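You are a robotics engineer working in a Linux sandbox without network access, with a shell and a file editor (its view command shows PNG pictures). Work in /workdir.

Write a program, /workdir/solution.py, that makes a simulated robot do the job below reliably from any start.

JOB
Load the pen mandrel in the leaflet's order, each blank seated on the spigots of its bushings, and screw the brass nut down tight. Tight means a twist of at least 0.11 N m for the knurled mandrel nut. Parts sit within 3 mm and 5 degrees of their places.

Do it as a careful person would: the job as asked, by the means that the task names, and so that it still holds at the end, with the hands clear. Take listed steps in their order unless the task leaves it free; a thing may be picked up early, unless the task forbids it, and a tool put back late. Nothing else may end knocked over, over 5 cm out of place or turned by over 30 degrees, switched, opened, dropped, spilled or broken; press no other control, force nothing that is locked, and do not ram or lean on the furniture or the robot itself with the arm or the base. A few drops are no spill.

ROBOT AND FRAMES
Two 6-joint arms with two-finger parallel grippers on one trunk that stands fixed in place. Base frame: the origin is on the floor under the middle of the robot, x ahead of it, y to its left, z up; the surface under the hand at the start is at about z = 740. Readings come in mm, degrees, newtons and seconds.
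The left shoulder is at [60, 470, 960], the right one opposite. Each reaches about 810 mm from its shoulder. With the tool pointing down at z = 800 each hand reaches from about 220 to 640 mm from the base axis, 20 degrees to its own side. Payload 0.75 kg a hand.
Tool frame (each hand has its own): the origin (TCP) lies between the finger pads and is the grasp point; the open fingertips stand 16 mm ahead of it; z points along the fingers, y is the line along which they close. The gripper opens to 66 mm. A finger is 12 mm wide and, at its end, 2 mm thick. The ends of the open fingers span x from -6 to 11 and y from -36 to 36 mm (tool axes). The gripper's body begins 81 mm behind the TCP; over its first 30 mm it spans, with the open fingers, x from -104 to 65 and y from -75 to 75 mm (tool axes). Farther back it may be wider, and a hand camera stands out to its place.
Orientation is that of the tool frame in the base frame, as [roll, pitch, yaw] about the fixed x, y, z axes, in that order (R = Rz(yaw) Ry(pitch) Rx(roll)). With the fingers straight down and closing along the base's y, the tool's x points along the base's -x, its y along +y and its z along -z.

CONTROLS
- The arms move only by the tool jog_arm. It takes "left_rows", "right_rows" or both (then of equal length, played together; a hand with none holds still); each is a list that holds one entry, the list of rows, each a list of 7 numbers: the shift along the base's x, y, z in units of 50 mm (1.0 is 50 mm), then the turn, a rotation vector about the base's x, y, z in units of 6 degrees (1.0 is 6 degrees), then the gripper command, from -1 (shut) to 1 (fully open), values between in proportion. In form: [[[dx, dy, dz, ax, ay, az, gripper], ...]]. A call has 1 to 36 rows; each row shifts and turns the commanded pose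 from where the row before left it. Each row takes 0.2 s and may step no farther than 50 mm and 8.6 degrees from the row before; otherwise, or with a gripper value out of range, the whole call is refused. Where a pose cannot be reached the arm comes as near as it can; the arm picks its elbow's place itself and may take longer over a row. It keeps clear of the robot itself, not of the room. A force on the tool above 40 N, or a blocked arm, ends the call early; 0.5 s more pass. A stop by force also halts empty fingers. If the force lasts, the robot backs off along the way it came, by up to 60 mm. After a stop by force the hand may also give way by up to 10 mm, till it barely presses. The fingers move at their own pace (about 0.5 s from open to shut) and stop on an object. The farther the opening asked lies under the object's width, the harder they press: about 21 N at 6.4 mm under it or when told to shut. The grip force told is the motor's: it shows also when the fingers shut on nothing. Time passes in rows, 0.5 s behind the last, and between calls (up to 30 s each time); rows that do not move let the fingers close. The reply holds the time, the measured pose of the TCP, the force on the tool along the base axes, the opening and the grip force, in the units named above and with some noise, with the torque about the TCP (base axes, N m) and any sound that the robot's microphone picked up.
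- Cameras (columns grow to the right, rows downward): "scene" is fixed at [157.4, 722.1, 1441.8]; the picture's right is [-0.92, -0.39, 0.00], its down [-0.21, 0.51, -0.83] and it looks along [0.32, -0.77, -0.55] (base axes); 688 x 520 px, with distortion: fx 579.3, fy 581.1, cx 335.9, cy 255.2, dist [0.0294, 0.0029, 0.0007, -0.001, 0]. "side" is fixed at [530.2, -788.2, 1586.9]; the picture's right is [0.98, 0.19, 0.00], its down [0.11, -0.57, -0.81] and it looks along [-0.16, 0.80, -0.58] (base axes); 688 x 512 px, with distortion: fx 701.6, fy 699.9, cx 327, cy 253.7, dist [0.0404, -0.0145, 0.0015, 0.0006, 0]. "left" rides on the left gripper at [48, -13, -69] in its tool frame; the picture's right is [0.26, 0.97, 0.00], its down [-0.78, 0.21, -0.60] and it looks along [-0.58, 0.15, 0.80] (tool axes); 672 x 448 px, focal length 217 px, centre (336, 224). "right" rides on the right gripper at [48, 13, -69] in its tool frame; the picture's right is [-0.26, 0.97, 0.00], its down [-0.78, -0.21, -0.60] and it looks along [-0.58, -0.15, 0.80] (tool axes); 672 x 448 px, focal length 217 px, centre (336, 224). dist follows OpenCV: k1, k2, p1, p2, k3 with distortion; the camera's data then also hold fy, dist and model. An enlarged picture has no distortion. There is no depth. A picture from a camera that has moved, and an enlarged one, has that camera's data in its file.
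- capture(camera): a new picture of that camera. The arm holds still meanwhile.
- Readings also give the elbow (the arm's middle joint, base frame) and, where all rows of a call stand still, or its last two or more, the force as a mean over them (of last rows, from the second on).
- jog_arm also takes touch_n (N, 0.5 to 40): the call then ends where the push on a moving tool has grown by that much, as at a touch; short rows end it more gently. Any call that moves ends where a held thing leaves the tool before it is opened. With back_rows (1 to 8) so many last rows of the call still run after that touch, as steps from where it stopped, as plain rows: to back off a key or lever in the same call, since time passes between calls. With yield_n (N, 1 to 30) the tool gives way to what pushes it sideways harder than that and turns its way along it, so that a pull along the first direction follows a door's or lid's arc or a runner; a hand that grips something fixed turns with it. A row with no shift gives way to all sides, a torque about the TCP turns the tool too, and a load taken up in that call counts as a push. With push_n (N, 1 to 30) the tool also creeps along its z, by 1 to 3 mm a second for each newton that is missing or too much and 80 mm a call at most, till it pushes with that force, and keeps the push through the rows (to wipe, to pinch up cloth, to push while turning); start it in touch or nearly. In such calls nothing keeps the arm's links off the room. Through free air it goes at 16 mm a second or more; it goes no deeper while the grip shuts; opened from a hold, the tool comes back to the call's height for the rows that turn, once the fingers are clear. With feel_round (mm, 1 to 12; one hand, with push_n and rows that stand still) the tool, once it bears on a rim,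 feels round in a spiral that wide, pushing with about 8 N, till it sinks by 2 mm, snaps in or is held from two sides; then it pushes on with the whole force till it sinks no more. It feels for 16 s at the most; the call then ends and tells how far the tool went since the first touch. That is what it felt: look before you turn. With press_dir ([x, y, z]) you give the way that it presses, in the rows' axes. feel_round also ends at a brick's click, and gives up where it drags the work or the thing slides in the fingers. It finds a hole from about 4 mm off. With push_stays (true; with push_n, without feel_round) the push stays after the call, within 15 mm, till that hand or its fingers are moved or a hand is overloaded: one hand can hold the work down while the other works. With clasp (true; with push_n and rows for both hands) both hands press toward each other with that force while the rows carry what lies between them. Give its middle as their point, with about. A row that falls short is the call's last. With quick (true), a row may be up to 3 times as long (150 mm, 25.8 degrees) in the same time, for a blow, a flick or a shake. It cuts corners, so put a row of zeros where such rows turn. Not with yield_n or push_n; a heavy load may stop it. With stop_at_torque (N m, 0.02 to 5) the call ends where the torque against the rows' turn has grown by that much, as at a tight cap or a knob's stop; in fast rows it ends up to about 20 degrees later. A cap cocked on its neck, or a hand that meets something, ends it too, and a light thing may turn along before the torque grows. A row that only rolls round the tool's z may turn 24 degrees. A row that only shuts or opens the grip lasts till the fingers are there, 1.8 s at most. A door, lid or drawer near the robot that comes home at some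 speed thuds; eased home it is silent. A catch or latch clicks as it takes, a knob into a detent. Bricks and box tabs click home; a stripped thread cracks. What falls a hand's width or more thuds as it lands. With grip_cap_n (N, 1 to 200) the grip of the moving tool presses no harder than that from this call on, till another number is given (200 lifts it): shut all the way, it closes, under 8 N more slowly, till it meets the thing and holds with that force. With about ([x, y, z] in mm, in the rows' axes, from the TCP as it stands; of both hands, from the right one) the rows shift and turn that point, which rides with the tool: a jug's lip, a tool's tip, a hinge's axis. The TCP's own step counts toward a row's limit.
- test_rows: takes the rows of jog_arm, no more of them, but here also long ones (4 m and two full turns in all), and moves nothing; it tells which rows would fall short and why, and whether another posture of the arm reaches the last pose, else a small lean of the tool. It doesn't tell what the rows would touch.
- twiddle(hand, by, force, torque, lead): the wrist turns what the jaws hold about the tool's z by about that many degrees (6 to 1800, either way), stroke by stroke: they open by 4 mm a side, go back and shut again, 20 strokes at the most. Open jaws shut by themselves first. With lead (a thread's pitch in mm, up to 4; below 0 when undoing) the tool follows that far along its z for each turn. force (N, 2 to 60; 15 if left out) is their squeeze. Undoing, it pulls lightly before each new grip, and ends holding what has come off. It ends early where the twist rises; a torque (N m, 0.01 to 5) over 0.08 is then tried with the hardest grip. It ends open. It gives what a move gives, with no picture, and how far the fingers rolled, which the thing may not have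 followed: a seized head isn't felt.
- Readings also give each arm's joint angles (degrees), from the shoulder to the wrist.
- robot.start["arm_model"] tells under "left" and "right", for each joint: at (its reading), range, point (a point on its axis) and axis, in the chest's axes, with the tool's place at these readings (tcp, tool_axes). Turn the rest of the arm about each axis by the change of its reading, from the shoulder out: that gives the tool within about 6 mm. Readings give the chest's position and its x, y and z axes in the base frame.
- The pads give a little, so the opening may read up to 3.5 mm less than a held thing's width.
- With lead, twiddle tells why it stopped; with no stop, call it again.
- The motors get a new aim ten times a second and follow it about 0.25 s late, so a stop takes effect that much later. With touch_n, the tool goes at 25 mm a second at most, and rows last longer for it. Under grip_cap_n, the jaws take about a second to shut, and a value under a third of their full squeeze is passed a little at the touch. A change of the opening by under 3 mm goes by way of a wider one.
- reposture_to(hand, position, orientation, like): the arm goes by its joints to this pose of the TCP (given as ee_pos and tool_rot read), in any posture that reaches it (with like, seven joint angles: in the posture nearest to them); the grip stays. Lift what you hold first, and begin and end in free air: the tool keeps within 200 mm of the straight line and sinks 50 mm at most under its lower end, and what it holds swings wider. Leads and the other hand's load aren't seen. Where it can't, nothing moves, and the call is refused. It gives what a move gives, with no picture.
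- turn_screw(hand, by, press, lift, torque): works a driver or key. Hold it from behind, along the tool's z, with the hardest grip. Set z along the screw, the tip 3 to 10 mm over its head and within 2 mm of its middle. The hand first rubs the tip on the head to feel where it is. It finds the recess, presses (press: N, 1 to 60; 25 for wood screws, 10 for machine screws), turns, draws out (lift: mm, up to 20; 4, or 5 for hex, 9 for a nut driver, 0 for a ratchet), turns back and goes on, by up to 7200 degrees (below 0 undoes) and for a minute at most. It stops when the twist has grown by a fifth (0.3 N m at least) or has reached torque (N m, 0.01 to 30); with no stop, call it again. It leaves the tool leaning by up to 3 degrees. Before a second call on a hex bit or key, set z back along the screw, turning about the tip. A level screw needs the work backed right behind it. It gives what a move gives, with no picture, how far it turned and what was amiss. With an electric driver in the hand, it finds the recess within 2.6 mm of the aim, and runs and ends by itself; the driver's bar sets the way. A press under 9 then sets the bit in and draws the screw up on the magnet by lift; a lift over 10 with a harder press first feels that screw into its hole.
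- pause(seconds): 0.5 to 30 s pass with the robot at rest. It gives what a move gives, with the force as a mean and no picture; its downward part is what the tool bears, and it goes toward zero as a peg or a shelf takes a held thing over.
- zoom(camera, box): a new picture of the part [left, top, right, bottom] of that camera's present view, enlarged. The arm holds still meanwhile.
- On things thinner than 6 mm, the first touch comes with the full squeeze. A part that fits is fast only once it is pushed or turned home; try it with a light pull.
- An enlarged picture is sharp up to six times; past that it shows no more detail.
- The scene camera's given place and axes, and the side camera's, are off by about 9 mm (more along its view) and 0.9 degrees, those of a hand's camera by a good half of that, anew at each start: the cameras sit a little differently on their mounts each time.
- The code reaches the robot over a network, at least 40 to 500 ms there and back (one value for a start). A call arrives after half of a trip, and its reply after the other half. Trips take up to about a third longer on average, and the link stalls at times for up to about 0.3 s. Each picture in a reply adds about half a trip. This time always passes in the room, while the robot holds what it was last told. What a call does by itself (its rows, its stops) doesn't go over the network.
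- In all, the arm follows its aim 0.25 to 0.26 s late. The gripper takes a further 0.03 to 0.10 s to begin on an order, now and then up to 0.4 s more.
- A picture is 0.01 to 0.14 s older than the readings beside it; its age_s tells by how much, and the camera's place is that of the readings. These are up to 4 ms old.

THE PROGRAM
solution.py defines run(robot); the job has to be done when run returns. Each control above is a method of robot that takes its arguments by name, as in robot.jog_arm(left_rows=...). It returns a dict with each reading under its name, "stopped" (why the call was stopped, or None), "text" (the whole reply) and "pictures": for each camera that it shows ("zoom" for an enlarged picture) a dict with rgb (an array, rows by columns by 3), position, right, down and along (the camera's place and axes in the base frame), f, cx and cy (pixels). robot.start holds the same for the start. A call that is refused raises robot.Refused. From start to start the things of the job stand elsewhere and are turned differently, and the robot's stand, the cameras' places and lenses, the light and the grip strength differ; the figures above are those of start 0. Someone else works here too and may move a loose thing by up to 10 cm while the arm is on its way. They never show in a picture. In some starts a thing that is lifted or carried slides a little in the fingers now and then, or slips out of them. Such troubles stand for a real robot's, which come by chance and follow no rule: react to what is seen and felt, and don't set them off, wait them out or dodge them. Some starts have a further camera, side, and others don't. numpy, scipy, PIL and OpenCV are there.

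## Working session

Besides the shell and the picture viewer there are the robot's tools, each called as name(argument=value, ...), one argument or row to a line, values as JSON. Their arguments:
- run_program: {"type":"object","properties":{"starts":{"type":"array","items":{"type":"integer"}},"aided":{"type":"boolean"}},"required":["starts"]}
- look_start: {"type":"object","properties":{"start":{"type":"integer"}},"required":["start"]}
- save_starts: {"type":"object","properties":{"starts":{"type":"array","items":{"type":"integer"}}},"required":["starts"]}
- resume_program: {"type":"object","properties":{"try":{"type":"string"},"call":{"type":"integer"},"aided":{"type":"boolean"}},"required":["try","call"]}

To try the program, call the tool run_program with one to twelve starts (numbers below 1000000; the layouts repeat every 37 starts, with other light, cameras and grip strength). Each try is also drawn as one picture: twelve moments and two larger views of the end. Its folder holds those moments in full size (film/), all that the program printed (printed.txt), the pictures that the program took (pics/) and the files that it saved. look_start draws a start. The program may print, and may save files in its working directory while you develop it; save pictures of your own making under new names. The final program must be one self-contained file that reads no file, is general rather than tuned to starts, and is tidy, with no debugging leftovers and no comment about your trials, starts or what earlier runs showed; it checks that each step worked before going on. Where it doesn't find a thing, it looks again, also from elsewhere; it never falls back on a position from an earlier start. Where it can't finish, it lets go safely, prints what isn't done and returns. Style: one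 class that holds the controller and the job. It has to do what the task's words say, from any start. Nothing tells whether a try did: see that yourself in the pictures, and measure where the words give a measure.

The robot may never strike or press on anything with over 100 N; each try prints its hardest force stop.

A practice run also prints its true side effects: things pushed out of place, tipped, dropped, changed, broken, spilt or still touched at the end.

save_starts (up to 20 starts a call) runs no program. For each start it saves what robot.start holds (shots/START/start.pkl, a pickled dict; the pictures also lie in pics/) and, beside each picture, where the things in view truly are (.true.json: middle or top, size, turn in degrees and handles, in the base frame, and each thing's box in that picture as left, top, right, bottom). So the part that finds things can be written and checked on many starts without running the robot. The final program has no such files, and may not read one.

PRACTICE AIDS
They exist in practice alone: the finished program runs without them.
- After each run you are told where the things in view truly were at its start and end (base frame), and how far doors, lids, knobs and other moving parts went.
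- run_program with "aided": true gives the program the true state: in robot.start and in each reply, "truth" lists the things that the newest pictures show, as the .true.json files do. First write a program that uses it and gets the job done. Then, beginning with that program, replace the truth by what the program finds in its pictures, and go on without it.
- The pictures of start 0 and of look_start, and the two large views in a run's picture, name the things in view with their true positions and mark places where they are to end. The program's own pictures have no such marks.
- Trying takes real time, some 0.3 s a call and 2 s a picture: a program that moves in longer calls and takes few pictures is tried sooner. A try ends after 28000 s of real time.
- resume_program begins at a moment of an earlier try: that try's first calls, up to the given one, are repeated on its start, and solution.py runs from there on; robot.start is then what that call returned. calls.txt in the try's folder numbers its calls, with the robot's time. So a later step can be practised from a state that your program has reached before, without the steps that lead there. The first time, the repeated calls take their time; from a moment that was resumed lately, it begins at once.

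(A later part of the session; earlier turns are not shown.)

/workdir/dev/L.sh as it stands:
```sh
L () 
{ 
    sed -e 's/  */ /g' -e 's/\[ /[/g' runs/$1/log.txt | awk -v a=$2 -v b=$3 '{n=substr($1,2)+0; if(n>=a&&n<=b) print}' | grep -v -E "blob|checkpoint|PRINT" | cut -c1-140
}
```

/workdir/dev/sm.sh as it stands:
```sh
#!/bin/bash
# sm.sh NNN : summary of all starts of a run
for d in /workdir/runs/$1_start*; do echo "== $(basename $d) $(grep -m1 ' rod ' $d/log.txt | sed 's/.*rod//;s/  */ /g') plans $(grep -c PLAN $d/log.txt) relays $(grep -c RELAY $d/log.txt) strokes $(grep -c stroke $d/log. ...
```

run_program(
  starts=[239,241,230,243,240,248,226,231,222,253,247,225],
  aided=false,
)

```text
start 239: the program ran to its end; ended at 2244 s after 1454 calls; force stops 0; side effects: none; picture: runs/042_start239/film.png
truly, at the start (base frame, mm): black spacer middle [579.0, 258.0, 747.0], turned -101.0 degrees; end bushing middle [597.0, 114.0, 749.0], turned 102.0 degrees; purple pen blank middle [620.0, 262.0, 766.0], turned 157.0 degrees; middle bushing middle [405.0, 52.0, 752.0], turned 13.0 degrees; yellow pen blank middle [535.0, -211.0, 762.0], turned -123.0 degrees; end bushing middle [586.0, -130.0, 767.0], turned -92.0 degrees; black spacer middle [442.0, -199.0, 747.0], turned 155.0 degrees; nylon washer middle [490.0, -128.0, 768.0], turned -92.0 degrees; knurled mandrel nut middle [354.0, -157.0, 748.0], turned 69.0 degrees; maple peg middle [423.0, -303.0, 784.0], turned -90.0 degrees; maple peg middle [478.0, -303.0, 784.0], turned -90.0 degrees; maple peg middle [423.0, -357.0, 784.0], turned -90.0 degrees; left peg board middle [533.0, 170.0, 760.0], turned -90.0 degrees; right peg board middle [562.0, -130.0, 760.0], turned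 -92.0 degrees
truly, at the end (base frame, mm): black spacer middle [548.0, 20.0, 777.0], turned -142.0 degrees; end bushing middle [548.0, 20.0, 793.0], turned 49.0 degrees; purple pen blank middle [547.0, 20.0, 821.0], turned 139.0 degrees; middle bushing middle [548.0, 20.0, 852.0], turned -101.0 degrees; yellow pen blank middle [548.0, 20.0, 880.0], turned -89.0 degrees; end bushing middle [548.0, 20.0, 904.0], turned -24.0 degrees; black spacer middle [548.0, 20.0, 920.0], turned -86.0 degrees; nylon washer middle [548.0, 20.0, 929.0], turned -43.0 degrees; knurled mandrel nut middle [548.0, 20.0, 940.0], turned 74.0 degrees; maple peg middle [423.0, -357.0, 784.0], turned -90.0 degrees; maple peg middle [423.0, -303.0, 784.0], turned -90.0 degrees; maple peg middle [478.0, -357.0, 784.0], turned -90.0 degrees; amber pressure plate middle [413.0, 440.0, 745.0], turned -90.0 degrees; maple peg middle [478.0, -303.0, 784.0], turned -90.0 degrees; mug tree post middle [513.0, -680.0, 862.0], turned -90.0 degrees; maple peg middle [533.0, -357.0, 784.0], turned -90.0 degrees

start 241: the program ran to its end; ended at 1517 s after 1117 calls; force stops 0; side effects: none; picture: runs/042_start241/film.png
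truly, at the start (base frame, mm): black spacer middle [339.0, 139.0, 747.0], turned 136.0 degrees; end bushing middle [561.0, 282.0, 749.0], turned -13.0 degrees; purple pen blank middle [420.0, 140.0, 766.0], turned 99.0 degrees; middle bushing middle [479.0, 152.0, 747.0], turned -74.0 degrees; yellow pen blank middle [507.0, -263.0, 762.0], turned 14.0 degrees; end bushing middle [402.0, -42.0, 767.0], turned -82.0 degrees; black spacer middle [424.0, -82.0, 747.0], turned -133.0 degrees; nylon washer middle [307.0, -56.0, 768.0], turned -82.0 degrees; knurled mandrel nut middle [531.0, -85.0, 748.0], turned -87.0 degrees; maple peg middle [358.0, -267.0, 784.0], turned -90.0 degrees; maple peg middle [413.0, -266.0, 784.0], turned -90.0 degrees; maple peg middle [358.0, -321.0, 784.0], turned -90.0 degrees; maple peg middle [413.0, -320.0, 784.0], turned -90.0 degrees; maple peg middle [468.0, -266.0, 784.0], turned -90.0 degrees; right peg board middle [378.0, -45.0, 760.0], turned -82.0 degrees; maple peg middle [468.0, -320.0, 784.0], turned -90.0 degrees
truly, at the end (base frame, mm): black spacer middle [498.0, 70.0, 777.0], turned 44.0 degrees; end bushing middle [498.0, 70.0, 793.0], turned 72.0 degrees; purple pen blank middle [498.0, 70.0, 821.0], turned 90.0 degrees; middle bushing middle [498.0, 70.0, 852.0], turned 77.0 degrees; yellow pen blank middle [498.0, 69.0, 880.0], turned -179.0 degrees; end bushing middle [498.0, 70.0, 904.0], turned -47.0 degrees; black spacer middle [498.0, 70.0, 920.0], turned 82.0 degrees; nylon washer middle [498.0, 70.0, 929.0], turned -137.0 degrees; knurled mandrel nut middle [498.0, 70.0, 940.0], turned -140.0 degrees; maple peg middle [358.0, -321.0, 784.0], turned -90.0 degrees; mug tree post middle [463.0, -630.0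, 862.0], turned -90.0 degrees; maple peg middle [413.0, -320.0, 784.0], turned -90.0 degrees; maple peg middle [357.0, -267.0, 785.0], turned -90.0 degrees; amber pressure plate middle [363.0, 490.0, 745.0], turned -90.0 degrees; maple peg middle [412.0, -266.0, 785.0], turned -90.0 degrees; maple peg middle [468.0, -320.0, 784.0], turned -90.0 degrees

start 230: the program ran to its end; ended at 1741 s after 925 calls; force stops 0; side effects: none; picture: runs/042_start230/film.png
truly, at the start (base frame, mm): black spacer middle [352.0, -59.0, 747.0], turned -14.0 degrees; end bushing middle [241.0, -6.0, 749.0], turned -133.0 degrees; purple pen blank middle [508.0, -122.0, 766.0], turned 113.0 degrees; middle bushing middle [262.0, -64.0, 752.0], turned 89.0 degrees; yellow pen blank middle [281.0, -117.0, 762.0], turned 57.0 degrees; end bushing middle [361.0, -202.0, 767.0], turned -70.0 degrees; black spacer middle [423.0, -24.0, 755.0], turned -126.0 degrees; nylon washer middle [271.0, -235.0, 768.0], turned -70.0 degrees; knurled mandrel nut middle [306.0, -6.0, 748.0], turned -70.0 degrees; maple peg middle [328.0, -353.0, 784.0], turned -90.0 degrees; maple peg middle [273.0, -353.0, 784.0], turned -90.0 degrees; right peg board middle [339.0, -210.0, 760.0], turned -70.0 degrees; maple peg middle [383.0, -353.0, 784.0], turned -90.0 degrees; left peg board middle [383.0, 120.0, 760.0], turned -90.0 degrees; maple peg middle [328.0, -407.0, 784.0], turned -90.0 degrees; maple peg middle [273.0, -407.0, 784.0], turned -90.0 degrees
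truly, at the end (base frame, mm): black spacer middle [398.0, -30.0, 777.0], turned 82.0 degrees; end bushing middle [398.0, -30.0, 793.0], turned -118.0 degrees; purple pen blank middle [398.0, -30.0, 821.0], turned 180.0 degrees; middle bushing middle [398.0, -30.0, 852.0], turned 174.0 degrees; yellow pen blank middle [397.0, -30.0, 880.0], turned 0.0 degrees; end bushing middle [398.0, -30.0, 904.0], turned 39.0 degrees; black spacer middle [398.0, -30.0, 920.0], turned -108.0 degrees; nylon washer middle [398.0, -30.0, 929.0], turned 33.0 degrees; knurled mandrel nut middle [398.0, -30.0, 940.0], turned -69.0 degrees; maple peg middle [273.0, -407.0, 784.0], turned -90.0 degrees; maple peg middle [328.0, -407.0, 784.0], turned -90.0 degrees; maple peg middle [273.0, -353.0, 784.0], turned -90.0 degrees; maple peg middle [328.0, -353.0, 784.0], turned -90.0 degrees; maple peg middle [383.0, -407.0, 784.0], turned -90.0 degrees; maple peg middle [383.0, -353.0, 784.0], turned -90.0 degrees; amber pressure plate middle [263.0, 390.0, 745.0], turned -90.0 degrees

start 243: the program ran to its end; ended at 1539 s after 890 calls; force stops 0; side effects: none; picture: runs/042_start243/film.png
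truly, at the start (base frame, mm): black spacer middle [550.0, 320.0, 747.0], turned 170.0 degrees; end bushing middle [504.0, 107.0, 749.0], turned 105.0 degrees; purple pen blank middle [466.0, 342.0, 766.0], turned -168.0 degrees; middle bushing middle [575.0, 119.0, 752.0], turned -110.0 degrees; yellow pen blank middle [566.0, 40.0, 762.0], turned -120.0 degrees; end bushing middle [515.0, -26.0, 767.0], turned -86.0 degrees; black spacer middle [394.0, 203.0, 747.0], turned -109.0 degrees; nylon washer middle [420.0, -33.0, 768.0], turned -86.0 degrees; knurled mandrel nut middle [488.0, -134.0, 748.0], turned 21.0 degrees; mug tree post middle [413.0, -580.0, 862.0], turned -90.0 degrees; maple peg middle [323.0, -257.0, 784.0], turned -90.0 degrees; mug tree foot middle [398.0, -400.0, 751.0], turned -90.0 degrees; maple peg middle [378.0, -257.0, 784.0], turned -90.0 degrees; post board middle [378.0, -580.0, 749.0], turned -90.0 degrees; maple peg middle [433.0, -257.0, 784.0], turned -90.0 degrees; left peg board middle [433.0, 270.0, 760.0], turned -90.0 degrees
truly, at the end (base frame, mm): black spacer middle [550.0, 320.0, 747.0], turned 170.0 degrees; end bushing middle [504.0, 107.0, 749.0], turned 105.0 degrees; purple pen blank middle [466.0, 342.0, 766.0], turned -168.0 degrees; middle bushing middle [575.0, 119.0, 752.0], turned -110.0 degrees; yellow pen blank middle [533.0, 51.0, 750.0], turned -106.0 degrees; end bushing middle [515.0, -26.0, 767.0], turned -86.0 degrees; black spacer middle [394.0, 203.0, 747.0], turned -109.0 degrees; nylon washer middle [420.0, -33.0, 768.0], turned -86.0 degrees; knurled mandrel nut middle [488.0, -134.0, 748.0], turned 21.0 degrees; mug tree post middle [413.0, -580.0, 862.0], turned -90.0 degrees; amber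 pressure plate middle [313.0, 540.0, 745.0], turned -90.0 degrees; maple peg middle [323.0, -257.0, 784.0], turned -90.0 degrees; mug tree foot middle [398.0, -400.0, 751.0], turned -90.0 degrees; star knob middle [433.0, 485.0, 753.0], turned -90.0 degrees; maple peg middle [378.0, -257.0, 784.0], turned -90.0 degrees; post board middle [378.0, -580.0, 749.0], turned -90.0 degrees

start 240: the program ran to its end; ended at 1101 s after 798 calls; force stops 0; side effects: none; picture: runs/042_start240/film.png
truly, at the start (base frame, mm): black spacer middle [413.0, 75.0, 747.0], turned -46.0 degrees; end bushing middle [361.0, -192.0, 749.0], turned -99.0 degrees; purple pen blank middle [283.0, -62.0, 766.0], turned -71.0 degrees; middle bushing middle [470.0, 9.0, 770.0], turned 12.0 degrees; yellow pen blank middle [337.0, -100.0, 762.0], turned 71.0 degrees; end bushing middle [405.0, -284.0, 767.0], turned -76.0 degrees; black spacer middle [343.0, -43.0, 747.0], turned 27.0 degrees; nylon washer middle [312.0, -307.0, 768.0], turned -76.0 degrees; knurled mandrel nut middle [483.0, -130.0, 748.0], turned -121.0 degrees; left peg board middle [383.0, 20.0, 760.0], turned -90.0 degrees; right peg board middle [381.0, -290.0, 760.0], turned -76.0 degrees; star knob middle [383.0, 235.0, 753.0], turned -90.0 degrees; maple peg middle [273.0, -453.0, 784.0], turned -90.0 degrees; maple peg middle [328.0, -453.0, 784.0], turned -90.0 degrees; maple peg middle [383.0, -453.0, 784.0], turned -90.0 degrees; amber pressure plate middle [263.0, 290.0, 745.0], turned -90.0 degrees
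truly, at the end (base frame, mm): black spacer middle [398.0, -130.0, 777.0], turned 0.0 degrees; end bushing middle [398.0, -130.0, 793.0], turned -137.0 degrees; purple pen blank middle [398.0, -130.0, 821.0], turned -92.0 degrees; middle bushing middle [398.0, -130.0, 852.0], turned 32.0 degrees; yellow pen blank middle [398.0, -130.0, 880.0], turned 90.0 degrees; end bushing middle [398.0, -130.0, 904.0], turned 54.0 degrees; black spacer middle [398.0, -130.0, 920.0], turned 66.0 degrees; nylon washer middle [398.0, -130.0, 929.0], turned 20.0 degrees; knurled mandrel nut middle [398.0, -130.0, 940.0], turned 133.0 degrees; maple peg middle [273.0, -453.0, 784.0], turned -90.0 degrees; maple peg middle [273.0, -507.0, 784.0], turned -90.0 degrees; maple peg middle [328.0, -453.0, 784.0], turned -90.0 degrees; maple peg middle [328.0, -507.0, 784.0], turned -90.0 degrees; maple peg middle [383.0, -453.0, 784.0], turned -90.0 degrees; maple peg middle [383.0, -507.0, 784.0], turned -90.0 degrees; dowel board middle [328.0, -480.0, 749.0], turned -90.0 degrees

start 248: the program ran to its end; ended at 1122 s after 794 calls; force stops 0; side effects: none; picture: runs/042_start248/film.png
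truly, at the start (base frame, mm): black spacer middle [476.0, -71.0, 747.0], turned -156.0 degrees; end bushing middle [522.0, -52.0, 749.0], turned 7.0 degrees; purple pen blank middle [462.0, -152.0, 766.0], turned 65.0 degrees; middle bushing middle [413.0, -37.0, 752.0], turned 41.0 degrees; yellow pen blank middle [468.0, -214.0, 762.0], turned 55.0 degrees; end bushing middle [365.0, -303.0, 767.0], turned -73.0 degrees; black spacer middle [290.0, -223.0, 747.0], turned 6.0 degrees; nylon washer middle [273.0, -331.0, 768.0], turned -73.0 degrees; knurled mandrel nut middle [351.0, -219.0, 748.0], turned 33.0 degrees; maple peg middle [328.0, -453.0, 784.0], turned -90.0 degrees; maple peg middle [383.0, -453.0, 784.0], turned -90.0 degrees; maple peg middle [273.0, -453.0, 784.0], turned -90.0 degrees; maple peg middle [328.0, -507.0, 784.0], turned -90.0 degrees; maple peg middle [383.0, -507.0, 784.0], turned -90.0 degrees; maple peg middle [273.0, -507.0, 784.0], turned -90.0 degrees; dowel board middle [328.0, -480.0, 749.0], turned -90.0 degrees
truly, at the end (base frame, mm): black spacer middle [398.0, -130.0, 920.0], turned 157.0 degrees; end bushing middle [398.0, -130.0, 793.0], turned 115.0 degrees; purple pen blank middle [397.0, -130.0, 821.0], turned -88.0 degrees; middle bushing middle [398.0, -130.0, 852.0], turned 18.0 degrees; yellow pen blank middle [398.0, -130.0, 880.0], turned 90.0 degrees; end bushing middle [398.0, -130.0, 904.0], turned 46.0 degrees; black spacer middle [398.0, -130.0, 777.0], turned 147.0 degrees; nylon washer middle [398.0, -130.0, 929.0], turned 47.0 degrees; knurled mandrel nut middle [398.0, -130.0, 940.0], turned -87.0 degrees; maple peg middle [273.0, -453.0, 784.0], turned -90.0 degrees; maple peg middle [273.0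, -507.0, 784.0], turned -90.0 degrees; maple peg middle [328.0, -453.0, 784.0], turned -90.0 degrees; maple peg middle [328.0, -507.0, 784.0], turned -90.0 degrees; maple peg middle [383.0, -453.0, 784.0], turned -90.0 degrees; maple peg middle [383.0, -507.0, 784.0], turned -90.0 degrees; dowel board middle [328.0, -480.0, 749.0], turned -90.0 degrees

start 226: the program ran to its end; ended at 1741 s after 1174 calls; force stops 0; side effects: none; picture: runs/042_start226/film.png
truly, at the start (base frame, mm): black spacer middle [286.0, -42.0, 747.0], turned 164.0 degrees; end bushing middle [496.0, -82.0, 747.0], turned 86.0 degrees; purple pen blank middle [575.0, -154.0, 766.0], turned 73.0 degrees; middle bushing middle [408.0, -77.0, 753.0], turned -99.0 degrees; yellow pen blank middle [386.0, -233.0, 762.0], turned 65.0 degrees; end bushing middle [458.0, -156.0, 767.0], turned -85.0 degrees; black spacer middle [344.0, -273.0, 763.0], turned -175.0 degrees; nylon washer middle [363.0, -165.0, 768.0], turned -85.0 degrees; knurled mandrel nut middle [341.0, -265.0, 748.0], turned 80.0 degrees; maple peg middle [323.0, -407.0, 784.0], turned -90.0 degrees; maple peg middle [378.0, -407.0, 784.0], turned -90.0 degrees; maple peg middle [323.0, -353.0, 784.0], turned -90.0 degrees; maple peg middle [378.0, -353.0, 784.0], turned -90.0 degrees; maple peg middle [433.0, -407.0, 784.0], turned -90.0 degrees; maple peg middle [433.0, -353.0, 784.0], turned -90.0 degrees; dowel board middle [378.0, -380.0, 749.0], turned -90.0 degrees
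truly, at the end (base frame, mm): black spacer middle [448.0, -30.0, 777.0], turned -86.0 degrees; end bushing middle [448.0, -30.0, 904.0], turned 80.0 degrees; purple pen blank middle [448.0, -30.0, 821.0], turned 88.0 degrees; middle bushing middle [448.0, -30.0, 852.0], turned -45.0 degrees; yellow pen blank middle [448.0, -30.0, 880.0], turned -179.0 degrees; end bushing middle [448.0, -30.0, 793.0], turned -48.0 degrees; black spacer middle [448.0, -30.0, 920.0], turned -68.0 degrees; nylon washer middle [448.0, -30.0, 929.0], turned -28.0 degrees; knurled mandrel nut middle [448.0, -30.0, 940.0], turned 145.0 degrees; maple peg middle [323.0, -407.0, 784.0], turned -90.0 degrees; maple peg middle [323.0, -353.0, 784.0], turned -90.0 degrees; maple peg middle [378.0, -407.0, 784.0], turned -90.0 degrees; maple peg middle [378.0, -353.0, 784.0], turned -90.0 degrees; maple peg middle [433.0, -407.0, 784.0], turned -90.0 degrees; amber pressure plate middle [313.0, 390.0, 745.0], turned -90.0 degrees; maple peg middle [433.0, -353.0, 784.0], turned -90.0 degrees

start 231: the program ran to its end; ended at 1730 s after 1090 calls; force stops 1, the hardest at 40 N; side effects: none; picture: runs/042_start231/film.png
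truly, at the start (base frame, mm): black spacer middle [514.0, -9.0, 747.0], turned -117.0 degrees; end bushing middle [347.0, 124.0, 749.0], turned -147.0 degrees; purple pen blank middle [444.0, 128.0, 766.0], turned 111.0 degrees; middle bushing middle [242.0, 161.0, 752.0], turned -97.0 degrees; yellow pen blank middle [304.0, 23.0, 778.0], turned -105.0 degrees; end bushing middle [375.0, -74.0, 767.0], turned -74.0 degrees; black spacer middle [305.0, 142.0, 747.0], turned 57.0 degrees; nylon washer middle [282.0, -101.0, 768.0], turned -74.0 degrees; knurled mandrel nut middle [306.0, 29.0, 748.0], turned 133.0 degrees; left peg board middle [383.0, 220.0, 760.0], turned -90.0 degrees; right peg board middle [352.0, -81.0, 760.0], turned -74.0 degrees; maple peg middle [273.0, -253.0, 784.0], turned -90.0 degrees; maple peg middle [328.0, -253.0, 784.0], turned -90.0 degrees; maple peg middle [383.0, -253.0, 784.0], turned -90.0 degrees; star knob middle [383.0, 435.0, 753.0], turned -90.0 degrees; maple peg middle [273.0, -307.0, 784.0], turned -90.0 degrees
truly, at the end (base frame, mm): black spacer middle [398.0, 70.0, 777.0], turned -173.0 degrees; end bushing middle [398.0, 70.0, 793.0], turned -154.0 degrees; purple pen blank middle [398.0, 70.0, 821.0], turned -90.0 degrees; middle bushing middle [398.0, 70.0, 852.0], turned -149.0 degrees; yellow pen blank middle [398.0, 70.0, 880.0], turned -92.0 degrees; end bushing middle [398.0, 70.0, 904.0], turned -92.0 degrees; black spacer middle [398.0, 70.0, 920.0], turned -25.0 degrees; nylon washer middle [398.0, 70.0, 929.0], turned -56.0 degrees; knurled mandrel nut middle [398.0, 70.0, 940.0], turned 175.0 degrees; mug tree post middle [363.0, -630.0, 862.0], turned -90.0 degrees; maple peg middle [273.0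, -307.0, 784.0], turned -90.0 degrees; maple peg middle [328.0, -307.0, 784.0], turned -90.0 degrees; mug tree foot middle [348.0, -450.0, 751.0], turned -90.0 degrees; maple peg middle [383.0, -307.0, 784.0], turned -90.0 degrees; amber pressure plate middle [263.0, 490.0, 745.0], turned -90.0 degrees; maple peg middle [273.0, -253.0, 784.0], turned -90.0 degrees

start 222: the program ran to its end; ended at 1387 s after 883 calls; force stops 0; side effects: none; picture: runs/042_start222/film.png
truly, at the start (base frame, mm): black spacer middle [330.0, 218.0, 747.0], turned -20.0 degrees; end bushing middle [579.0, 299.0, 749.0], turned 101.0 degrees; purple pen blank middle [326.0, 130.0, 766.0], turned 82.0 degrees; middle bushing middle [421.0, 184.0, 747.0], turned 139.0 degrees; yellow pen blank middle [490.0, 199.0, 762.0], turned 35.0 degrees; end bushing middle [488.0, -27.0, 767.0], turned -63.0 degrees; black spacer middle [301.0, 75.0, 747.0], turned 88.0 degrees; nylon washer middle [403.0, -71.0, 768.0], turned -63.0 degrees; knurled mandrel nut middle [266.0, -114.0, 748.0], turned -91.0 degrees; mug tree post middle [413.0, -580.0, 862.0], turned -90.0 degrees; left peg board middle [433.0, 270.0, 760.0], turned -90.0 degrees; star knob middle [433.0, 485.0, 753.0], turned -90.0 degrees; mug tree foot middle [398.0, -400.0, 751.0], turned -90.0 degrees; maple peg middle [323.0, -257.0, 784.0], turned -90.0 degrees; post board middle [378.0, -580.0, 749.0], turned -90.0 degrees; maple peg middle [378.0, -257.0, 784.0], turned -90.0 degrees
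truly, at the end (base frame, mm): black spacer middle [448.0, 120.0, 920.0], turned -117.0 degrees; end bushing middle [448.0, 120.0, 793.0], turned 70.0 degrees; purple pen blank middle [448.0, 120.0, 821.0], turned 179.0 degrees; middle bushing middle [448.0, 120.0, 852.0], turned -161.0 degrees; yellow pen blank middle [448.0, 120.0, 880.0], turned 91.0 degrees; end bushing middle [448.0, 120.0, 904.0], turned -92.0 degrees; black spacer middle [448.0, 120.0, 777.0], turned -51.0 degrees; nylon washer middle [448.0, 120.0, 929.0], turned -52.0 degrees; knurled mandrel nut middle [448.0, 120.0, 940.0], turned -88.0 degrees; mug tree post middle [413.0, -580.0, 862.0], turned -90.0 degrees; maple peg middle [323.0, -257.0, 784.0], turned -90.0 degrees; amber pressure plate middle [313.0, 540.0, 745.0], turned -90.0 degrees; mug tree foot middle [398.0, -400.0, 751.0], turned -90.0 degrees; maple peg middle [378.0, -257.0, 784.0], turned -90.0 degrees; post board middle [378.0, -580.0, 749.0], turned -90.0 degrees; star knob middle [433.0, 485.0, 753.0], turned -90.0 degrees

start 253: the program ran to its end; ended at 1441 s after 883 calls; force stops 0; side effects: none; picture: runs/042_start253/film.png
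truly, at the start (base frame, mm): black spacer middle [370.0, -34.0, 755.0], turned 48.0 degrees; end bushing middle [509.0, 150.0, 749.0], turned 125.0 degrees; purple pen blank middle [352.0, 192.0, 750.0], turned -30.0 degrees; middle bushing middle [473.0, 64.0, 752.0], turned 69.0 degrees; yellow pen blank middle [456.0, -319.0, 762.0], turned -8.0 degrees; end bushing middle [327.0, -131.0, 767.0], turned -84.0 degrees; black spacer middle [302.0, -248.0, 747.0], turned 92.0 degrees; nylon washer middle [232.0, -141.0, 768.0], turned -84.0 degrees; knurled mandrel nut middle [509.0, -83.0, 748.0], turned 94.0 degrees; maple peg middle [328.0, -353.0, 784.0], turned -90.0 degrees; maple peg middle [273.0, -353.0, 784.0], turned -90.0 degrees; maple peg middle [383.0, -353.0, 784.0], turned -90.0 degrees; maple peg middle [328.0, -407.0, 784.0], turned -90.0 degrees; maple peg middle [273.0, -407.0, 784.0], turned -90.0 degrees; maple peg middle [383.0, -407.0, 784.0], turned -90.0 degrees; left peg board middle [337.0, 109.0, 760.0], turned -117.0 degrees
truly, at the end (base frame, mm): black spacer middle [398.0, -30.0, 920.0], turned 18.0 degrees; end bushing middle [398.0, -30.0, 793.0], turned 95.0 degrees; purple pen blank middle [398.0, -29.0, 821.0], turned 86.0 degrees; middle bushing middle [398.0, -30.0, 852.0], turned 88.0 degrees; yellow pen blank middle [398.0, -29.0, 880.0], turned 180.0 degrees; end bushing middle [398.0, -30.0, 904.0], turned -8.0 degrees; black spacer middle [398.0, -30.0, 777.0], turned -142.0 degrees; nylon washer middle [398.0, -30.0, 929.0], turned 172.0 degrees; knurled mandrel nut middle [398.0, -30.0, 940.0], turned 81.0 degrees; maple peg middle [273.0, -407.0, 784.0], turned -90.0 degrees; maple peg middle [328.0, -407.0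, 784.0], turned -90.0 degrees; maple peg middle [273.0, -353.0, 784.0], turned -90.0 degrees; maple peg middle [328.0, -353.0, 784.0], turned -90.0 degrees; maple peg middle [383.0, -407.0, 784.0], turned -90.0 degrees; amber pressure plate middle [263.0, 390.0, 745.0], turned -90.0 degrees; maple peg middle [383.0, -353.0, 784.0], turned -90.0 degrees

start 247: the program ran to its end; ended at 1349 s after 1104 calls; force stops 0; side effects: none; picture: runs/042_start247/film.png
truly, at the start (base frame, mm): black spacer middle [428.0, 203.0, 747.0], turned -131.0 degrees; end bushing middle [413.0, 306.0, 767.0], turned 143.0 degrees; purple pen blank middle [530.0, 30.0, 766.0], turned -94.0 degrees; middle bushing middle [472.0, 63.0, 752.0], turned -12.0 degrees; yellow pen blank middle [523.0, 178.0, 762.0], turned -116.0 degrees; end bushing middle [449.0, -39.0, 767.0], turned -87.0 degrees; black spacer middle [378.0, -152.0, 747.0], turned -23.0 degrees; nylon washer middle [353.0, -44.0, 768.0], turned -87.0 degrees; knurled mandrel nut middle [475.0, -134.0, 748.0], turned 97.0 degrees; maple peg middle [323.0, -203.0, 784.0], turned -90.0 degrees; maple peg middle [378.0, -203.0, 784.0], turned -90.0 degrees; maple peg middle [323.0, -257.0, 784.0], turned -90.0 degrees; maple peg middle [433.0, -203.0, 784.0], turned -90.0 degrees; maple peg middle [378.0, -257.0, 784.0], turned -90.0 degrees; right peg board middle [425.0, -40.0, 760.0], turned -87.0 degrees; maple peg middle [433.0, -257.0, 784.0], turned -90.0 degrees
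truly, at the end (base frame, mm): black spacer middle [448.0, 120.0, 777.0], turned -140.0 degrees; end bushing middle [448.0, 120.0, 793.0], turned 123.0 degrees; purple pen blank middle [448.0, 119.0, 821.0], turned -91.0 degrees; middle bushing middle [448.0, 120.0, 852.0], turned -91.0 degrees; yellow pen blank middle [448.0, 121.0, 880.0], turned -92.0 degrees; end bushing middle [448.0, 120.0, 904.0], turned -127.0 degrees; black spacer middle [448.0, 120.0, 920.0], turned -54.0 degrees; nylon washer middle [448.0, 120.0, 929.0], turned -47.0 degrees; knurled mandrel nut middle [448.0, 120.0, 940.0], turned 33.0 degrees; mug tree post middle [413.0, -580.0, 862.0], turned -90.0 degrees; maple peg middle [323.0, -257.0, 784.0], turned -90.0 degrees; amber pressure plate middle [313.0, 540.0, 745.0], turned -90.0 degrees; mug tree foot middle [398.0, -400.0, 751.0], turned -90.0 degrees; post board middle [378.0, -580.0, 749.0], turned -90.0 degrees; maple peg middle [378.0, -257.0, 784.0], turned -90.0 degrees; star knob middle [433.0, 485.0, 753.0], turned -90.0 degrees

start 225: the program ran to its end; ended at 1588 s after 1002 calls; force stops 0; side effects: none; picture: runs/042_start225/film.png
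truly, at the start (base frame, mm): black spacer middle [365.0, 39.0, 747.0], turned 17.0 degrees; end bushing middle [566.0, 214.0, 749.0], turned -60.0 degrees; purple pen blank middle [377.0, 116.0, 766.0], turned 157.0 degrees; middle bushing middle [318.0, 47.0, 752.0], turned -15.0 degrees; yellow pen blank middle [495.0, 13.0, 762.0], turned -95.0 degrees; end bushing middle [420.0, -174.0, 767.0], turned -114.0 degrees; black spacer middle [565.0, -81.0, 747.0], turned 152.0 degrees; nylon washer middle [333.0, -135.0, 768.0], turned -114.0 degrees; knurled mandrel nut middle [333.0, -32.0, 748.0], turned 126.0 degrees; maple peg middle [323.0, -303.0, 784.0], turned -90.0 degrees; right peg board middle [399.0, -164.0, 760.0], turned -114.0 degrees; maple peg middle [378.0, -303.0, 784.0], turned -90.0 degrees; left peg board middle [433.0, 170.0, 760.0], turned -90.0 degrees; maple peg middle [323.0, -357.0, 784.0], turned -90.0 degrees; maple peg middle [433.0, -303.0, 784.0], turned -90.0 degrees; maple peg middle [378.0, -357.0, 784.0], turned -90.0 degrees
truly, at the end (base frame, mm): black spacer middle [448.0, 20.0, 920.0], turned -31.0 degrees; end bushing middle [448.0, 20.0, 793.0], turned -74.0 degrees; purple pen blank middle [448.0, 19.0, 821.0], turned -180.0 degrees; middle bushing middle [448.0, 20.0, 852.0], turned -51.0 degrees; yellow pen blank middle [448.0, 20.0, 880.0], turned -88.0 degrees; end bushing middle [448.0, 20.0, 904.0], turned -3.0 degrees; black spacer middle [448.0, 20.0, 777.0], turned 97.0 degrees; nylon washer middle [448.0, 20.0, 929.0], turned 162.0 degrees; knurled mandrel nut middle [448.0, 20.0, 940.0], turned 52.0 degrees; maple peg middle [323.0, -357.0, 784.0], turned -90.0 degrees; maple peg middle [378.0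, -357.0, 784.0], turned -90.0 degrees; maple peg middle [323.0, -303.0, 784.0], turned -90.0 degrees; mug tree post middle [413.0, -680.0, 862.0], turned -90.0 degrees; maple peg middle [378.0, -303.0, 784.0], turned -90.0 degrees; amber pressure plate middle [313.0, 440.0, 745.0], turned -90.0 degrees; mug tree foot middle [398.0, -500.0, 751.0], turned -90.0 degrees
```

```bash
cd /workdir; bash dev/sm.sh 042 14 | cut -c1-170
```

```text
== 042_start222  [442.7 119.2 937.8] 519.15 plans 9 relays 0 strokes 14  left 0.00  left 0.00  [883 1387] cpu 108.00
[835 1312] TROUBLE in advance Runtime the nut is not seen on the rod
[877 1375] RECOVERED 9
[883 1387] PRINT The mandrel is loaded and the nut is tight.
== 042_start225  [451.8 14.5 942.9] 600.86 plans 9 relays 0 strokes 24  left 32.00  left 32.00  [1002 1588] cpu 112.84
[956 1514] TROUBLE in advance Runtime the nut is not seen on the rod
[996 1575] RECOVERED 9
[1002 1588] PRINT The mandrel is loaded and the nut is tight.
== 042_start226  [444.2 -34.3 942.1] 580.95 plans 12 relays 2 strokes 22  right 24.00  right 24.00  [1174 1741] cpu 190.44
[88 208] TROUBLE in advance Runtime the spacer is no longer where it was seen
[188 392] RECOVERED 0
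[1123 1670] TROUBLE in advance Runtime the nut is not seen on the rod
[1168 1730] RECOVERED 9
[1174 1741] PRINT The mandrel is loaded and the nut is tight.
== 042_start230  [392.9 -32.5 942.8] 549.70 plans 10 relays 0 strokes 17  right 8.00  [925 1741] cpu 209.70
[925 1741] PRINT The mandrel is loaded and the nut is tight.
== 042_start231  [396.6 71.1 942.6] 521.94 plans 11 relays 1 strokes 11  left 0.00  left 0.00  [1090 1730] cpu 186.87
[311 499] TROUBLE in advance Runtime the middle bushing is no longer where it was seen
[424 726] RECOVERED 3
[1040 1662] SAYS jog_arm ['stopped in row 16 (left hand): the force on the tool passed its limit at 40 N (the readings are from after the stop); the c
[1040 1662] TROUBLE in advance Runtime the left arm stopped: stopped in row 16 (left hand): the force on the tool passed its limit at 40 N (the readin
[1084 1719] RECOVERED 9
[1090 1730] PRINT The mandrel is loaded and the nut is tight.
== 042_start239  [555. 15.8 943.7] 671.83 plans 14 relays 4 strokes 42  left 40.00  [1454 2244] cpu 187.71
[384 573] TROUBLE in advance Runtime the middle bushing is no longer where it was seen
[500 823] RECOVERED 3
[1454 2244] PRINT The mandrel is loaded and the nut is tight.
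== 042_start240  [ 401.9 -131.4 940. ] 481.18 plans 9 relays 0 strokes 12  right 0.00  [798 1101] cpu 117.49
[798 1101] PRINT The mandrel is loaded and the nut is tight.
== 042_start241  [499.9 68.7 944.3] 595.50 plans 12 relays 3 strokes 26  left 32.00  left 32.00  [1117 1517] cpu 128.46
[357 487] TROUBLE in advance Runtime the middle bushing is not seen on the rod
[378 509] RECOVERED 4
[1062 1444] TROUBLE in advance Runtime the nut is not seen on the rod
[1111 1506] RECOVERED 9
[1117 1517] PRINT The mandrel is loaded and the nut is tight.
== 042_start243  [451.6 117.6 942.4] 526.85 plans 8 relays 1 strokes 0  [890 1539] cpu 244.32
[118 214] TROUBLE in advance Runtime the yellow blank is no longer where it was seen
[219 382] RECOVERED 0
[286 498] SAYS jog_arm ['the left forearm leant on something, up to 5 N']
[287 499] SAYS jog_arm ['the left forearm leant on something, up to 6 N']
[288 500] SAYS jog_arm ['the left forearm leant on something, up to 7 N']
[289 500] SAYS jog_arm ['the left forearm leant on something, up to 9 N']
[290 501] SAYS jog_arm ['the left forearm leant on something, up to 16 N']
[291 502] SAYS jog_arm ['the left forearm leant on something, up to 12 N']
[292 503] SAYS jog_arm ['the left forearm leant on something, up to 11 N']
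[293 504] SAYS jog_arm ['the left forearm leant on something, up to 12 N']
[294 505] SAYS jog_arm ['the left forearm leant on something, up to 15 N']
[295 506] SAYS jog_arm ['the left forearm leant on something, up to 16 N']
[296 506] SAYS jog_arm ['the left forearm leant on something, up to 18 N']
[297 507] SAYS jog_arm ['the left forearm leant on something, up to 19 N']
== 042_start247  [442.3 121.2 948.7] 517.49 plans 10 relays 1 strokes 13  left 0.00  left 0.00  [1104 1348] cpu 127.54
[1061 1290] TROUBLE in advance Runtime the nut is not seen on the rod
[1098 1338] RECOVERED 9
[1104 1348] PRINT The mandrel is loaded and the nut is tight.
== 042_start248  [ 397.3 -130.9 942.8] 478.30 plans 9 relays 0 strokes 11  right 0.00  [794 1122] cpu 138.57
[794 1122] PRINT The mandrel is loaded and the nut is tight.
== 042_start253  [406.3 -27.4 943.1] 561.99 plans 9 relays 0 strokes 18  right 16.00  [883 1441] cpu 148.88
[883 1441] PRINT The mandrel is loaded and the nut is tight.
```

```bash
cd /workdir && . dev/L.sh; L 042_start222 770 880 | head -60; echo; L 042_start231 1000 1090 | grep -v fit# | head -30
```

```text
[773 1184] glide 6 err [0.5 -0.9 0.3] tilt0.4
[779 1213] stroke left 284.52 False nut [442.4 119.2 938.5] back [0.6 -2.5 12.3]
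[780 1213] fit#68 seen_on_rod 1 sc 0.65 sz-0.1 d [-0.2 0.1 -0.8] tilt0.4 tool [-2.8 0.8 13.1]
[782 1216] glide 2 err [1.1 -0.6 0.5] tilt0.6
[788 1251] stroke left 284.42 False nut [442.2 119.3 937.6] back [0.1 -0.7 9. ]
[789 1251] fit#69 seen_on_rod 1 sc 0.64 sz-0.0 d [0.1 -0. -0.7] tilt0.4 tool [-0.7 -0. 9.7]
[789 1251] glide 0 err [0. -0.7 -0.8] tilt0.2
[791 1262] SAYS jog_arm ['stopped in row 20 (left hand): the torque grew by the amount asked; the commanded pose is now the measured one']
[794 1270] stroke left 95.11 True nut [442.3 119.3 936.9] back [1.3 1.5 14.6]
[795 1270] fit#70 seen_on_rod 1 sc 0.67 sz0.0 d [-0. -0.1 -0.3] tilt0.5 tool [2.1 1.4 14.9]
[808 1285] glide 13 err [-19.8 24.8 2.8] tilt4.9
[808 1285] stroke left 0.00 False nut [442.3 119.2 936.6] back [-19.8 24.8 13.3]
[809 1285] fit#71 seen_on_rod 1 sc 0.66 sz0.0 d [0. -0.1 0. ] tilt0.9 tool [27.1 -18.3 10.7]
[821 1298] glide 12 err [-45.9 44.9 -0.1] tilt4.1
[821 1298] stroke left 0.00 False nut [442.3 119.1 936.6] back [-45.9 44.9 10.4]
[822 1298] fit#72 seen_on_rod 1 sc 0.72 sz-0.0 d [-0.1 0.2 -0.5] tilt1.2 tool [48.2 -43. 6.6]
[834 1312] glide 12 err [-64.4 60.8 0.9] tilt3.6
[834 1312] stroke left 0.00 False nut [442.2 119.3 936.2] back [-64.4 60.8 11.4]
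[835 1312] fit#73 seen_on_rod 1 sc 0.00 sz0.0 d [0. -0. 0.] tilt0.0 tool [65.4 -60.5 6.2]
[835 1312] TROUBLE in advance Runtime the nut is not seen on the rod
[841 1323] fit#74 seen_on_rod 1 sc 0.71 sz-0.1 d [-0.1 -0.2 -3.3] tilt0.7 tool [20.5 4.3 65.3]
[841 1323] SWEEP left 0.00
[843 1330] fit#75 seen_on_rod 1 sc 0.70 sz0.1 d [-1.1 -0.9 -0.1] tilt0.7 tool [4.1 1.9 38.9]
[849 1337] glide 6 err [-0.2 -0.6 -3.4] tilt2.5
[851 1340] SAYS jog_arm ['stopped in row 3 (left hand): the torque grew by the amount asked; the commanded pose is now the measured one']
[854 1345] stroke left 7.43 True nut [442. 119.1 936.2] back [-0.6 0.8 6.8]
[855 1345] fit#76 seen_on_rod 1 sc 0.63 sz-0.0 d [0.2 0.1 0.4] tilt0.5 tool [0.8 -0.9 6.4]
[859 1350] glide 4 err [-1.2 -0.1 1.8] tilt1.7
[861 1354] SAYS jog_arm ['stopped in row 4 (left hand): the torque grew by the amount asked; the commanded pose is now the measured one']
[864 1358] stroke left 12.69 True nut [442.3 119.2 936.6] back [2. 1.8 7.2]
[865 1358] fit#77 seen_on_rod 1 sc 0.65 sz0.0 d [0.3 -0.1 0.1] tilt0.6 tool [1.8 1.9 7. ]
[870 1365] glide 5 err [0.5 -0.9 -0.8] tilt1.2
[872 1368] SAYS jog_arm ['stopped in row 3 (left hand): the torque grew by the amount asked; the commanded pose is now the measured one']
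[875 1373] stroke left 5.60 True nut [442.6 119.1 936.7] back [-1.6 1.5 10.1]
[876 1373] fit#78 seen_on_rod 1 sc 0.65 sz-0.0 d [-0.3 0.1 -0.2] tilt0.4 tool [1.6 -1.3 10.3]
[877 1375] RECOVERED 9

[1001 1560] glide 1 err [0.2 0.1 0.5] tilt0.3
[1007 1592] stroke left 284.98 False nut [396.7 72.3 941.9] back [1.3 0.1 11.4]
[1009 1594] glide 1 err [-0.7 -0.5 -0.3] tilt0.7
[1015 1624] stroke left 285.25 False nut [396.7 72.1 941.1] back [1.4 0.1 12.6]
[1019 1627] glide 3 err [0.5 0.1 -0.2] tilt0.3
[1021 1633] SAYS jog_arm ['stopped in row 15 (left hand): the torque grew by the amount asked; the commanded pose is now the measured one']
[1024 1640] stroke left 70.23 True nut [396.8 72.1 940.5] back [0.6 2.7 14.3]
[1038 1653] glide 13 err [-1.9 3.7 2.6] tilt4.6
[1040 1662] SAYS jog_arm ['stopped in row 16 (left hand): the force on the tool passed its limit at 40 N (the readings are from after the st
[1040 1662] TROUBLE in advance Runtime the left arm stopped: stopped in row 16 (left hand): the force on the tool passed its limit at 40 N (
[1046 1670] SWEEP left 0.00
[1055 1683] glide 7 err [-0.2 -0.3 -1.2] tilt1.2
[1057 1686] SAYS jog_arm ['stopped in row 3 (left hand): the torque grew by the amount asked; the commanded pose is now the measured one']
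[1060 1690] stroke left 8.00 True nut [396.7 72.2 940. ] back [0.1 0. 7.8]
[1065 1695] glide 4 err [-0.6 0.1 1.5] tilt0.8
[1067 1698] SAYS jog_arm ['stopped in row 4 (left hand): the torque grew by the amount asked; the commanded pose is now the measured one']
[1070 1703] stroke left 12.31 True nut [396.8 72.2 940.2] back [-0.1 -0. 7. ]
[1077 1709] glide 6 err [-0.2 -0.1 0.3] tilt0.4
[1079 1712] SAYS jog_arm ['stopped in row 4 (left hand): the torque grew by the amount asked; the commanded pose is now the measured one']
[1082 1717] stroke left 14.99 True nut [396.6 72.3 940.2] back [-0. 1.6 10.8]
[1084 1719] RECOVERED 9
[1090 1730] cpu 186.87
```

```bash
cd /workdir && . dev/L.sh; L 042_start243 60 900 | grep -v "leant\|  glide" | head -90
```

```text
[76 148] STOCK mi[578 116 754] sp[399 201 747] nu[489 -136 749] en[509 105 748] ye[570 37 761] sp[556 317 746] pu[474 341 764] wa[422 -34 76
[76 148] rod [451.6 117.6 942.4] 526.85
[76 148] PLAN yellow blank left [-32. 0. 0.] 12.10 DRAG up1.0
[78 180] fit#0 refit 1 sc 0.82 sz-0.0 d [0.1 -0.7 0.2] tilt0.6 tool [56.5 -5.7 79. ]
[88 189] glide 9 err [-0.9 -0.3 -1. ] tilt1.3
[89 189] fit#1 refit 2 sc 0.80 sz-0.5 d [-0.1 0.1 0.3] tilt0.6 tool [35.3 1.2 47.9]
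[95 194] glide 5 err [-0.6 0.5 -0.6] tilt1.0
[100 199] glide 5 err [1.1 -0.7 7. ] tilt0.9
[118 214] fit#2 refit 1 sc 0.08 sz-0.1 d [3.5 6.6 -5.7] tilt3.3 tool [50.7 9.2 66.3]
[118 214] fit#3 refit 1 sc 0.15 sz-0.4 d [3. 2.6 -7.1] tilt3.1 tool [48.7 7.8 69.8]
[118 214] TROUBLE in advance Runtime the yellow blank is no longer where it was seen
[124 223] fit#4 seen_on_rod 1 sc 0.20 sz0.5 d [4.5 2.6 -9.4] tilt0.8 tool [43.5 4.1 52.5]
[144 241] glide 20 err [0.5 -0.1 2.4] tilt0.8
[145 241] fit#5 seen_on_rod 1 sc 0.09 sz-0.2 d [3.6 0.4 -7. ] tilt2.1 tool [37.4 3.3 52.4]
[219 382] STOCK sp[399 202 747] mi[579 116 753] nu[490 -135 748] en[507 105 750] ye[546 48 749] pu[474 341 764] wa[423 -34 768] en[519 -28 7
[219 382] rod [451.6 117.6 942.4] 526.85
[219 382] RECOVERED 0
[219 382] PLAN yellow blank right [-32. 0. 0.] 13.59 DRAG up-0.0
[222 417] fit#6 refit 1 sc 0.83 sz-0.1 d [1.3 0.4 -1.2] tilt89.5 tool [33.6 -30. 67.1]
[235 431] glide 12 err [0.5 0.1 0. ] tilt0.9
[236 431] fit#7 refit 2 sc 0.80 sz-0.1 d [0.1 0. 0.1] tilt89.4 tool [20.7 -16. 40. ]
[242 438] glide 5 err [-0.4 -0.1 1. ] tilt0.8
[248 444] glide 6 err [1.4 0.3 10.8] tilt1.6
[266 461] fit#8 refit 1 sc 0.26 sz0.0 d [8. 2. 8.3] tilt90.0 tool [10. -8.9 52.2]
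[266 461] fit#9 refit 1 sc 0.35 sz-0.4 d [12.8 2.9 5.7] tilt87.6 tool [6.7 -9.5 56.6]
[266 461] PLAN yellow blank left (0, 120, 0) 3.94 RELAY up0.0
[269 483] fit#10 refit 1 sc 0.43 sz0.1 d [4.6 -1.9 5.3] tilt89.7 tool [36.4 -6.8 53.3]
[269 483] fit#11 refit 1 sc 0.43 sz0.1 d [4.6 -1.9 5.3] tilt89.7 tool [36.4 -6.8 53.3]
[275 489] glide 6 err [-1.4 1.7 -0. ] tilt0.2
[276 489] fit#12 refit 2 sc 0.81 sz-0.8 d [10.9 -0.9 -9.2] tilt89.5 tool [15.5 -2.6 34.3]
[297 507] glide 21 err [0.4 -1.9 7.5] tilt1.4
[297 507] TROUBLE in advance Runtime the fingers met something on their way down to the yellow blank
[303 518] fit#13 seen_on_rod 1 sc 0.18 sz-0.4 d [4.6 0.5 -11.8] tilt1.0 tool [43.4 6.5 56. ]
[322 534] glide 19 err [-0.9 -0.3 1.4] tilt1.9
[323 534] fit#14 seen_on_rod 1 sc 0.08 sz0.2 d [-4.2 0.1 -4.6] tilt1.2 tool [34.6 -2.7 50.5]
[399 685] STOCK sp[399 202 746] mi[580 116 753] nu[489 -135 748] en[508 106 748] ye[543 49 749] en[519 -28 766] pu[473 341 765] sp[557 317 7
[399 685] rod [451.6 117.6 942.4] 526.85
[399 685] RECOVERED 0
[399 685] PLAN yellow blank right [-32. 0. 0.] 13.82 DRAG up0.0
[402 719] fit#15 refit 1 sc 0.82 sz-0.1 d [1.6 0.4 -0.2] tilt89.7 tool [47.6 -0.6 66. ]
[412 730] glide 9 err [0.2 -0.8 1.2] tilt0.6
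[413 730] fit#16 refit 2 sc 0.81 sz-0.4 d [-0.3 -0.1 0.5] tilt89.7 tool [28.1 1. 41.1]
[420 738] glide 6 err [-0.5 -0.8 0.9] tilt0.2
[426 744] glide 6 err [0.4 0.6 10.3] tilt1.2
[444 761] fit#17 refit 1 sc 0.08 sz-0.0 d [4.7 -6. 0.4] tilt89.3 tool [45.8 -8.6 61.2]
[444 761] fit#18 refit 1 sc 0.14 sz-0.0 d [2.2 4.6 4.3] tilt89.0 tool [38.7 0.5 62.2]
[444 761] TROUBLE in advance Runtime the yellow blank is no longer where it was seen
[451 776] fit#19 seen_on_rod 1 sc 0.08 sz-0.5 d [-2.3 -1.7 4. ] tilt0.1 tool [30.5 1.8 53.3]
[469 792] glide 18 err [-1. 0.3 1.1] tilt1.5
[470 792] fit#20 seen_on_rod 1 sc 0.15 sz0.2 d [5.1 1.6 -1.5] tilt1.7 tool [37.2 7.2 51. ]
[545 935] STOCK en[509 105 748] sp[399 201 747] mi[578 116 754] nu[490 -135 748] ye[544 49 751] sp[556 317 747] pu[474 341 764] en[519 -28 7
[545 935] rod [451.6 117.6 942.4] 526.85
[545 935] RECOVERED 0
[545 935] PLAN yellow blank right [-32. 0. 0.] 14.54 DRAG up-0.0
[548 962] fit#21 refit 1 sc 1.00 sz-0.2 d [2.4 0.2 -1.7] tilt90.0 tool [34.2 32.7 70.9]
[558 973] glide 9 err [-0.2 -0.7 -1. ] tilt0.4
[559 973] fit#22 refit 2 sc 0.98 sz-0.3 d [0.1 -0. 0.4] tilt90.0 tool [19.3 14.7 40. ]
[565 980] glide 5 err [0.4 0.3 1. ] tilt0.8
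[572 987] glide 7 err [0.2 0.3 10. ] tilt1.2
[590 1004] fit#23 refit 1 sc 0.22 sz-0.5 d [2.8 8.4 0.5] tilt87.8 tool [27.4 25.1 66.2]
[590 1004] fit#24 refit 1 sc 0.21 sz0.0 d [2.7 4.1 4.6] tilt86.9 tool [29.1 24. 60.7]
[590 1004] TROUBLE in advance Runtime the yellow blank is no longer where it was seen
[597 1019] fit#25 seen_on_rod 1 sc 0.19 sz0.2 d [4.4 1.8 -10.6] tilt3.6 tool [41.2 5.3 63.8]
[615 1035] glide 18 err [-0.4 -0.8 1.2] tilt1.4
[616 1035] fit#26 seen_on_rod 1 sc 0.14 sz-0.3 d [5.1 0.4 -2.5] tilt0.8 tool [37.8 6.1 52.5]
[690 1176] STOCK sp[399 202 746] mi[580 116 753] nu[489 -135 748] ye[542 49 749] pu[474 341 765] en[508 106 748] sp[557 317 746] en[519 -29 
[690 1176] rod [451.6 117.6 942.4] 526.85
[690 1176] RECOVERED 0
[690 1176] PLAN yellow blank right [-32. 0. 0.] 14.59 DRAG up0.0
[693 1209] fit#27 refit 1 sc 1.04 sz-0.0 d [0.5 1.2 -0.1] tilt89.0 tool [-41.9 -1.8 68.9]
[703 1220] glide 9 err [0.5 0.6 -0.3] tilt1.4
[704 1220] fit#28 refit 2 sc 1.02 sz-0.2 d [-0.1 0. 0.3] tilt89.1 tool [-23.6 0.2 39.7]
[714 1231] glide 9 err [0.1 -0.8 1.2] tilt1.4
[721 1238] glide 7 err [1. 0.8 8. ] tilt1.3
[739 1256] fit#29 refit 1 sc 0.23 sz-0.1 d [3.3 7.9 0.1] tilt89.8 tool [-33.8 -1.3 66.7]
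[739 1256] fit#30 refit 1 sc 0.23 sz-0.1 d [3.3 7.9 0.1] tilt89.8 tool [-33.8 -1.3 66.7]
[739 1256] TROUBLE in advance Runtime the yellow blank is no longer where it was seen
[746 1272] fit#31 seen_on_rod 1 sc 0.19 sz0.2 d [4.4 1.8 -8.9] tilt1.6 tool [42.4 5.4 60.6]
[764 1287] glide 18 err [0.9 -0.2 2.4] tilt0.9
[765 1287] fit#32 seen_on_rod 1 sc 0.13 sz-0.7 d [5.2 -0.6 -4.5] tilt0.1 tool [39.3 5.1 55.3]
[841 1437] STOCK mi[579 116 753] sp[399 202 746] nu[489 -135 748] en[509 106 747] ye[538 49 750] sp[556 317 747] wa[423 -34 768] pu[473 341 
[841 1437] rod [451.6 117.6 942.4] 526.85
[841 1437] RECOVERED 0
[841 1437] PLAN yellow blank right [-32. 0. 0.] 14.59 DRAG up-0.0
[844 1475] fit#33 refit 1 sc 0.88 sz-0.1 d [0.3 1. -1.1] tilt89.8 tool [-28. -35.2 64.6]
[852 1484] glide 7 err [-0.8 -0. -1.3] tilt1.4
[853 1484] fit#34 refit 2 sc 0.92 sz-0.0 d [-0.2 -0. 0.3] tilt89.9 tool [-16.1 -14.5 39.5]
[860 1490] glide 6 err [0.1 -0.6 -0.1] tilt1.4
[865 1495] glide 5 err [0.5 0.9 8.5] tilt1.3
[883 1512] fit#35 refit 1 sc 0.37 sz-0.3 d [12.4 5. 1.1] tilt87.7 tool [-22.6 -9.6 66.3]
```

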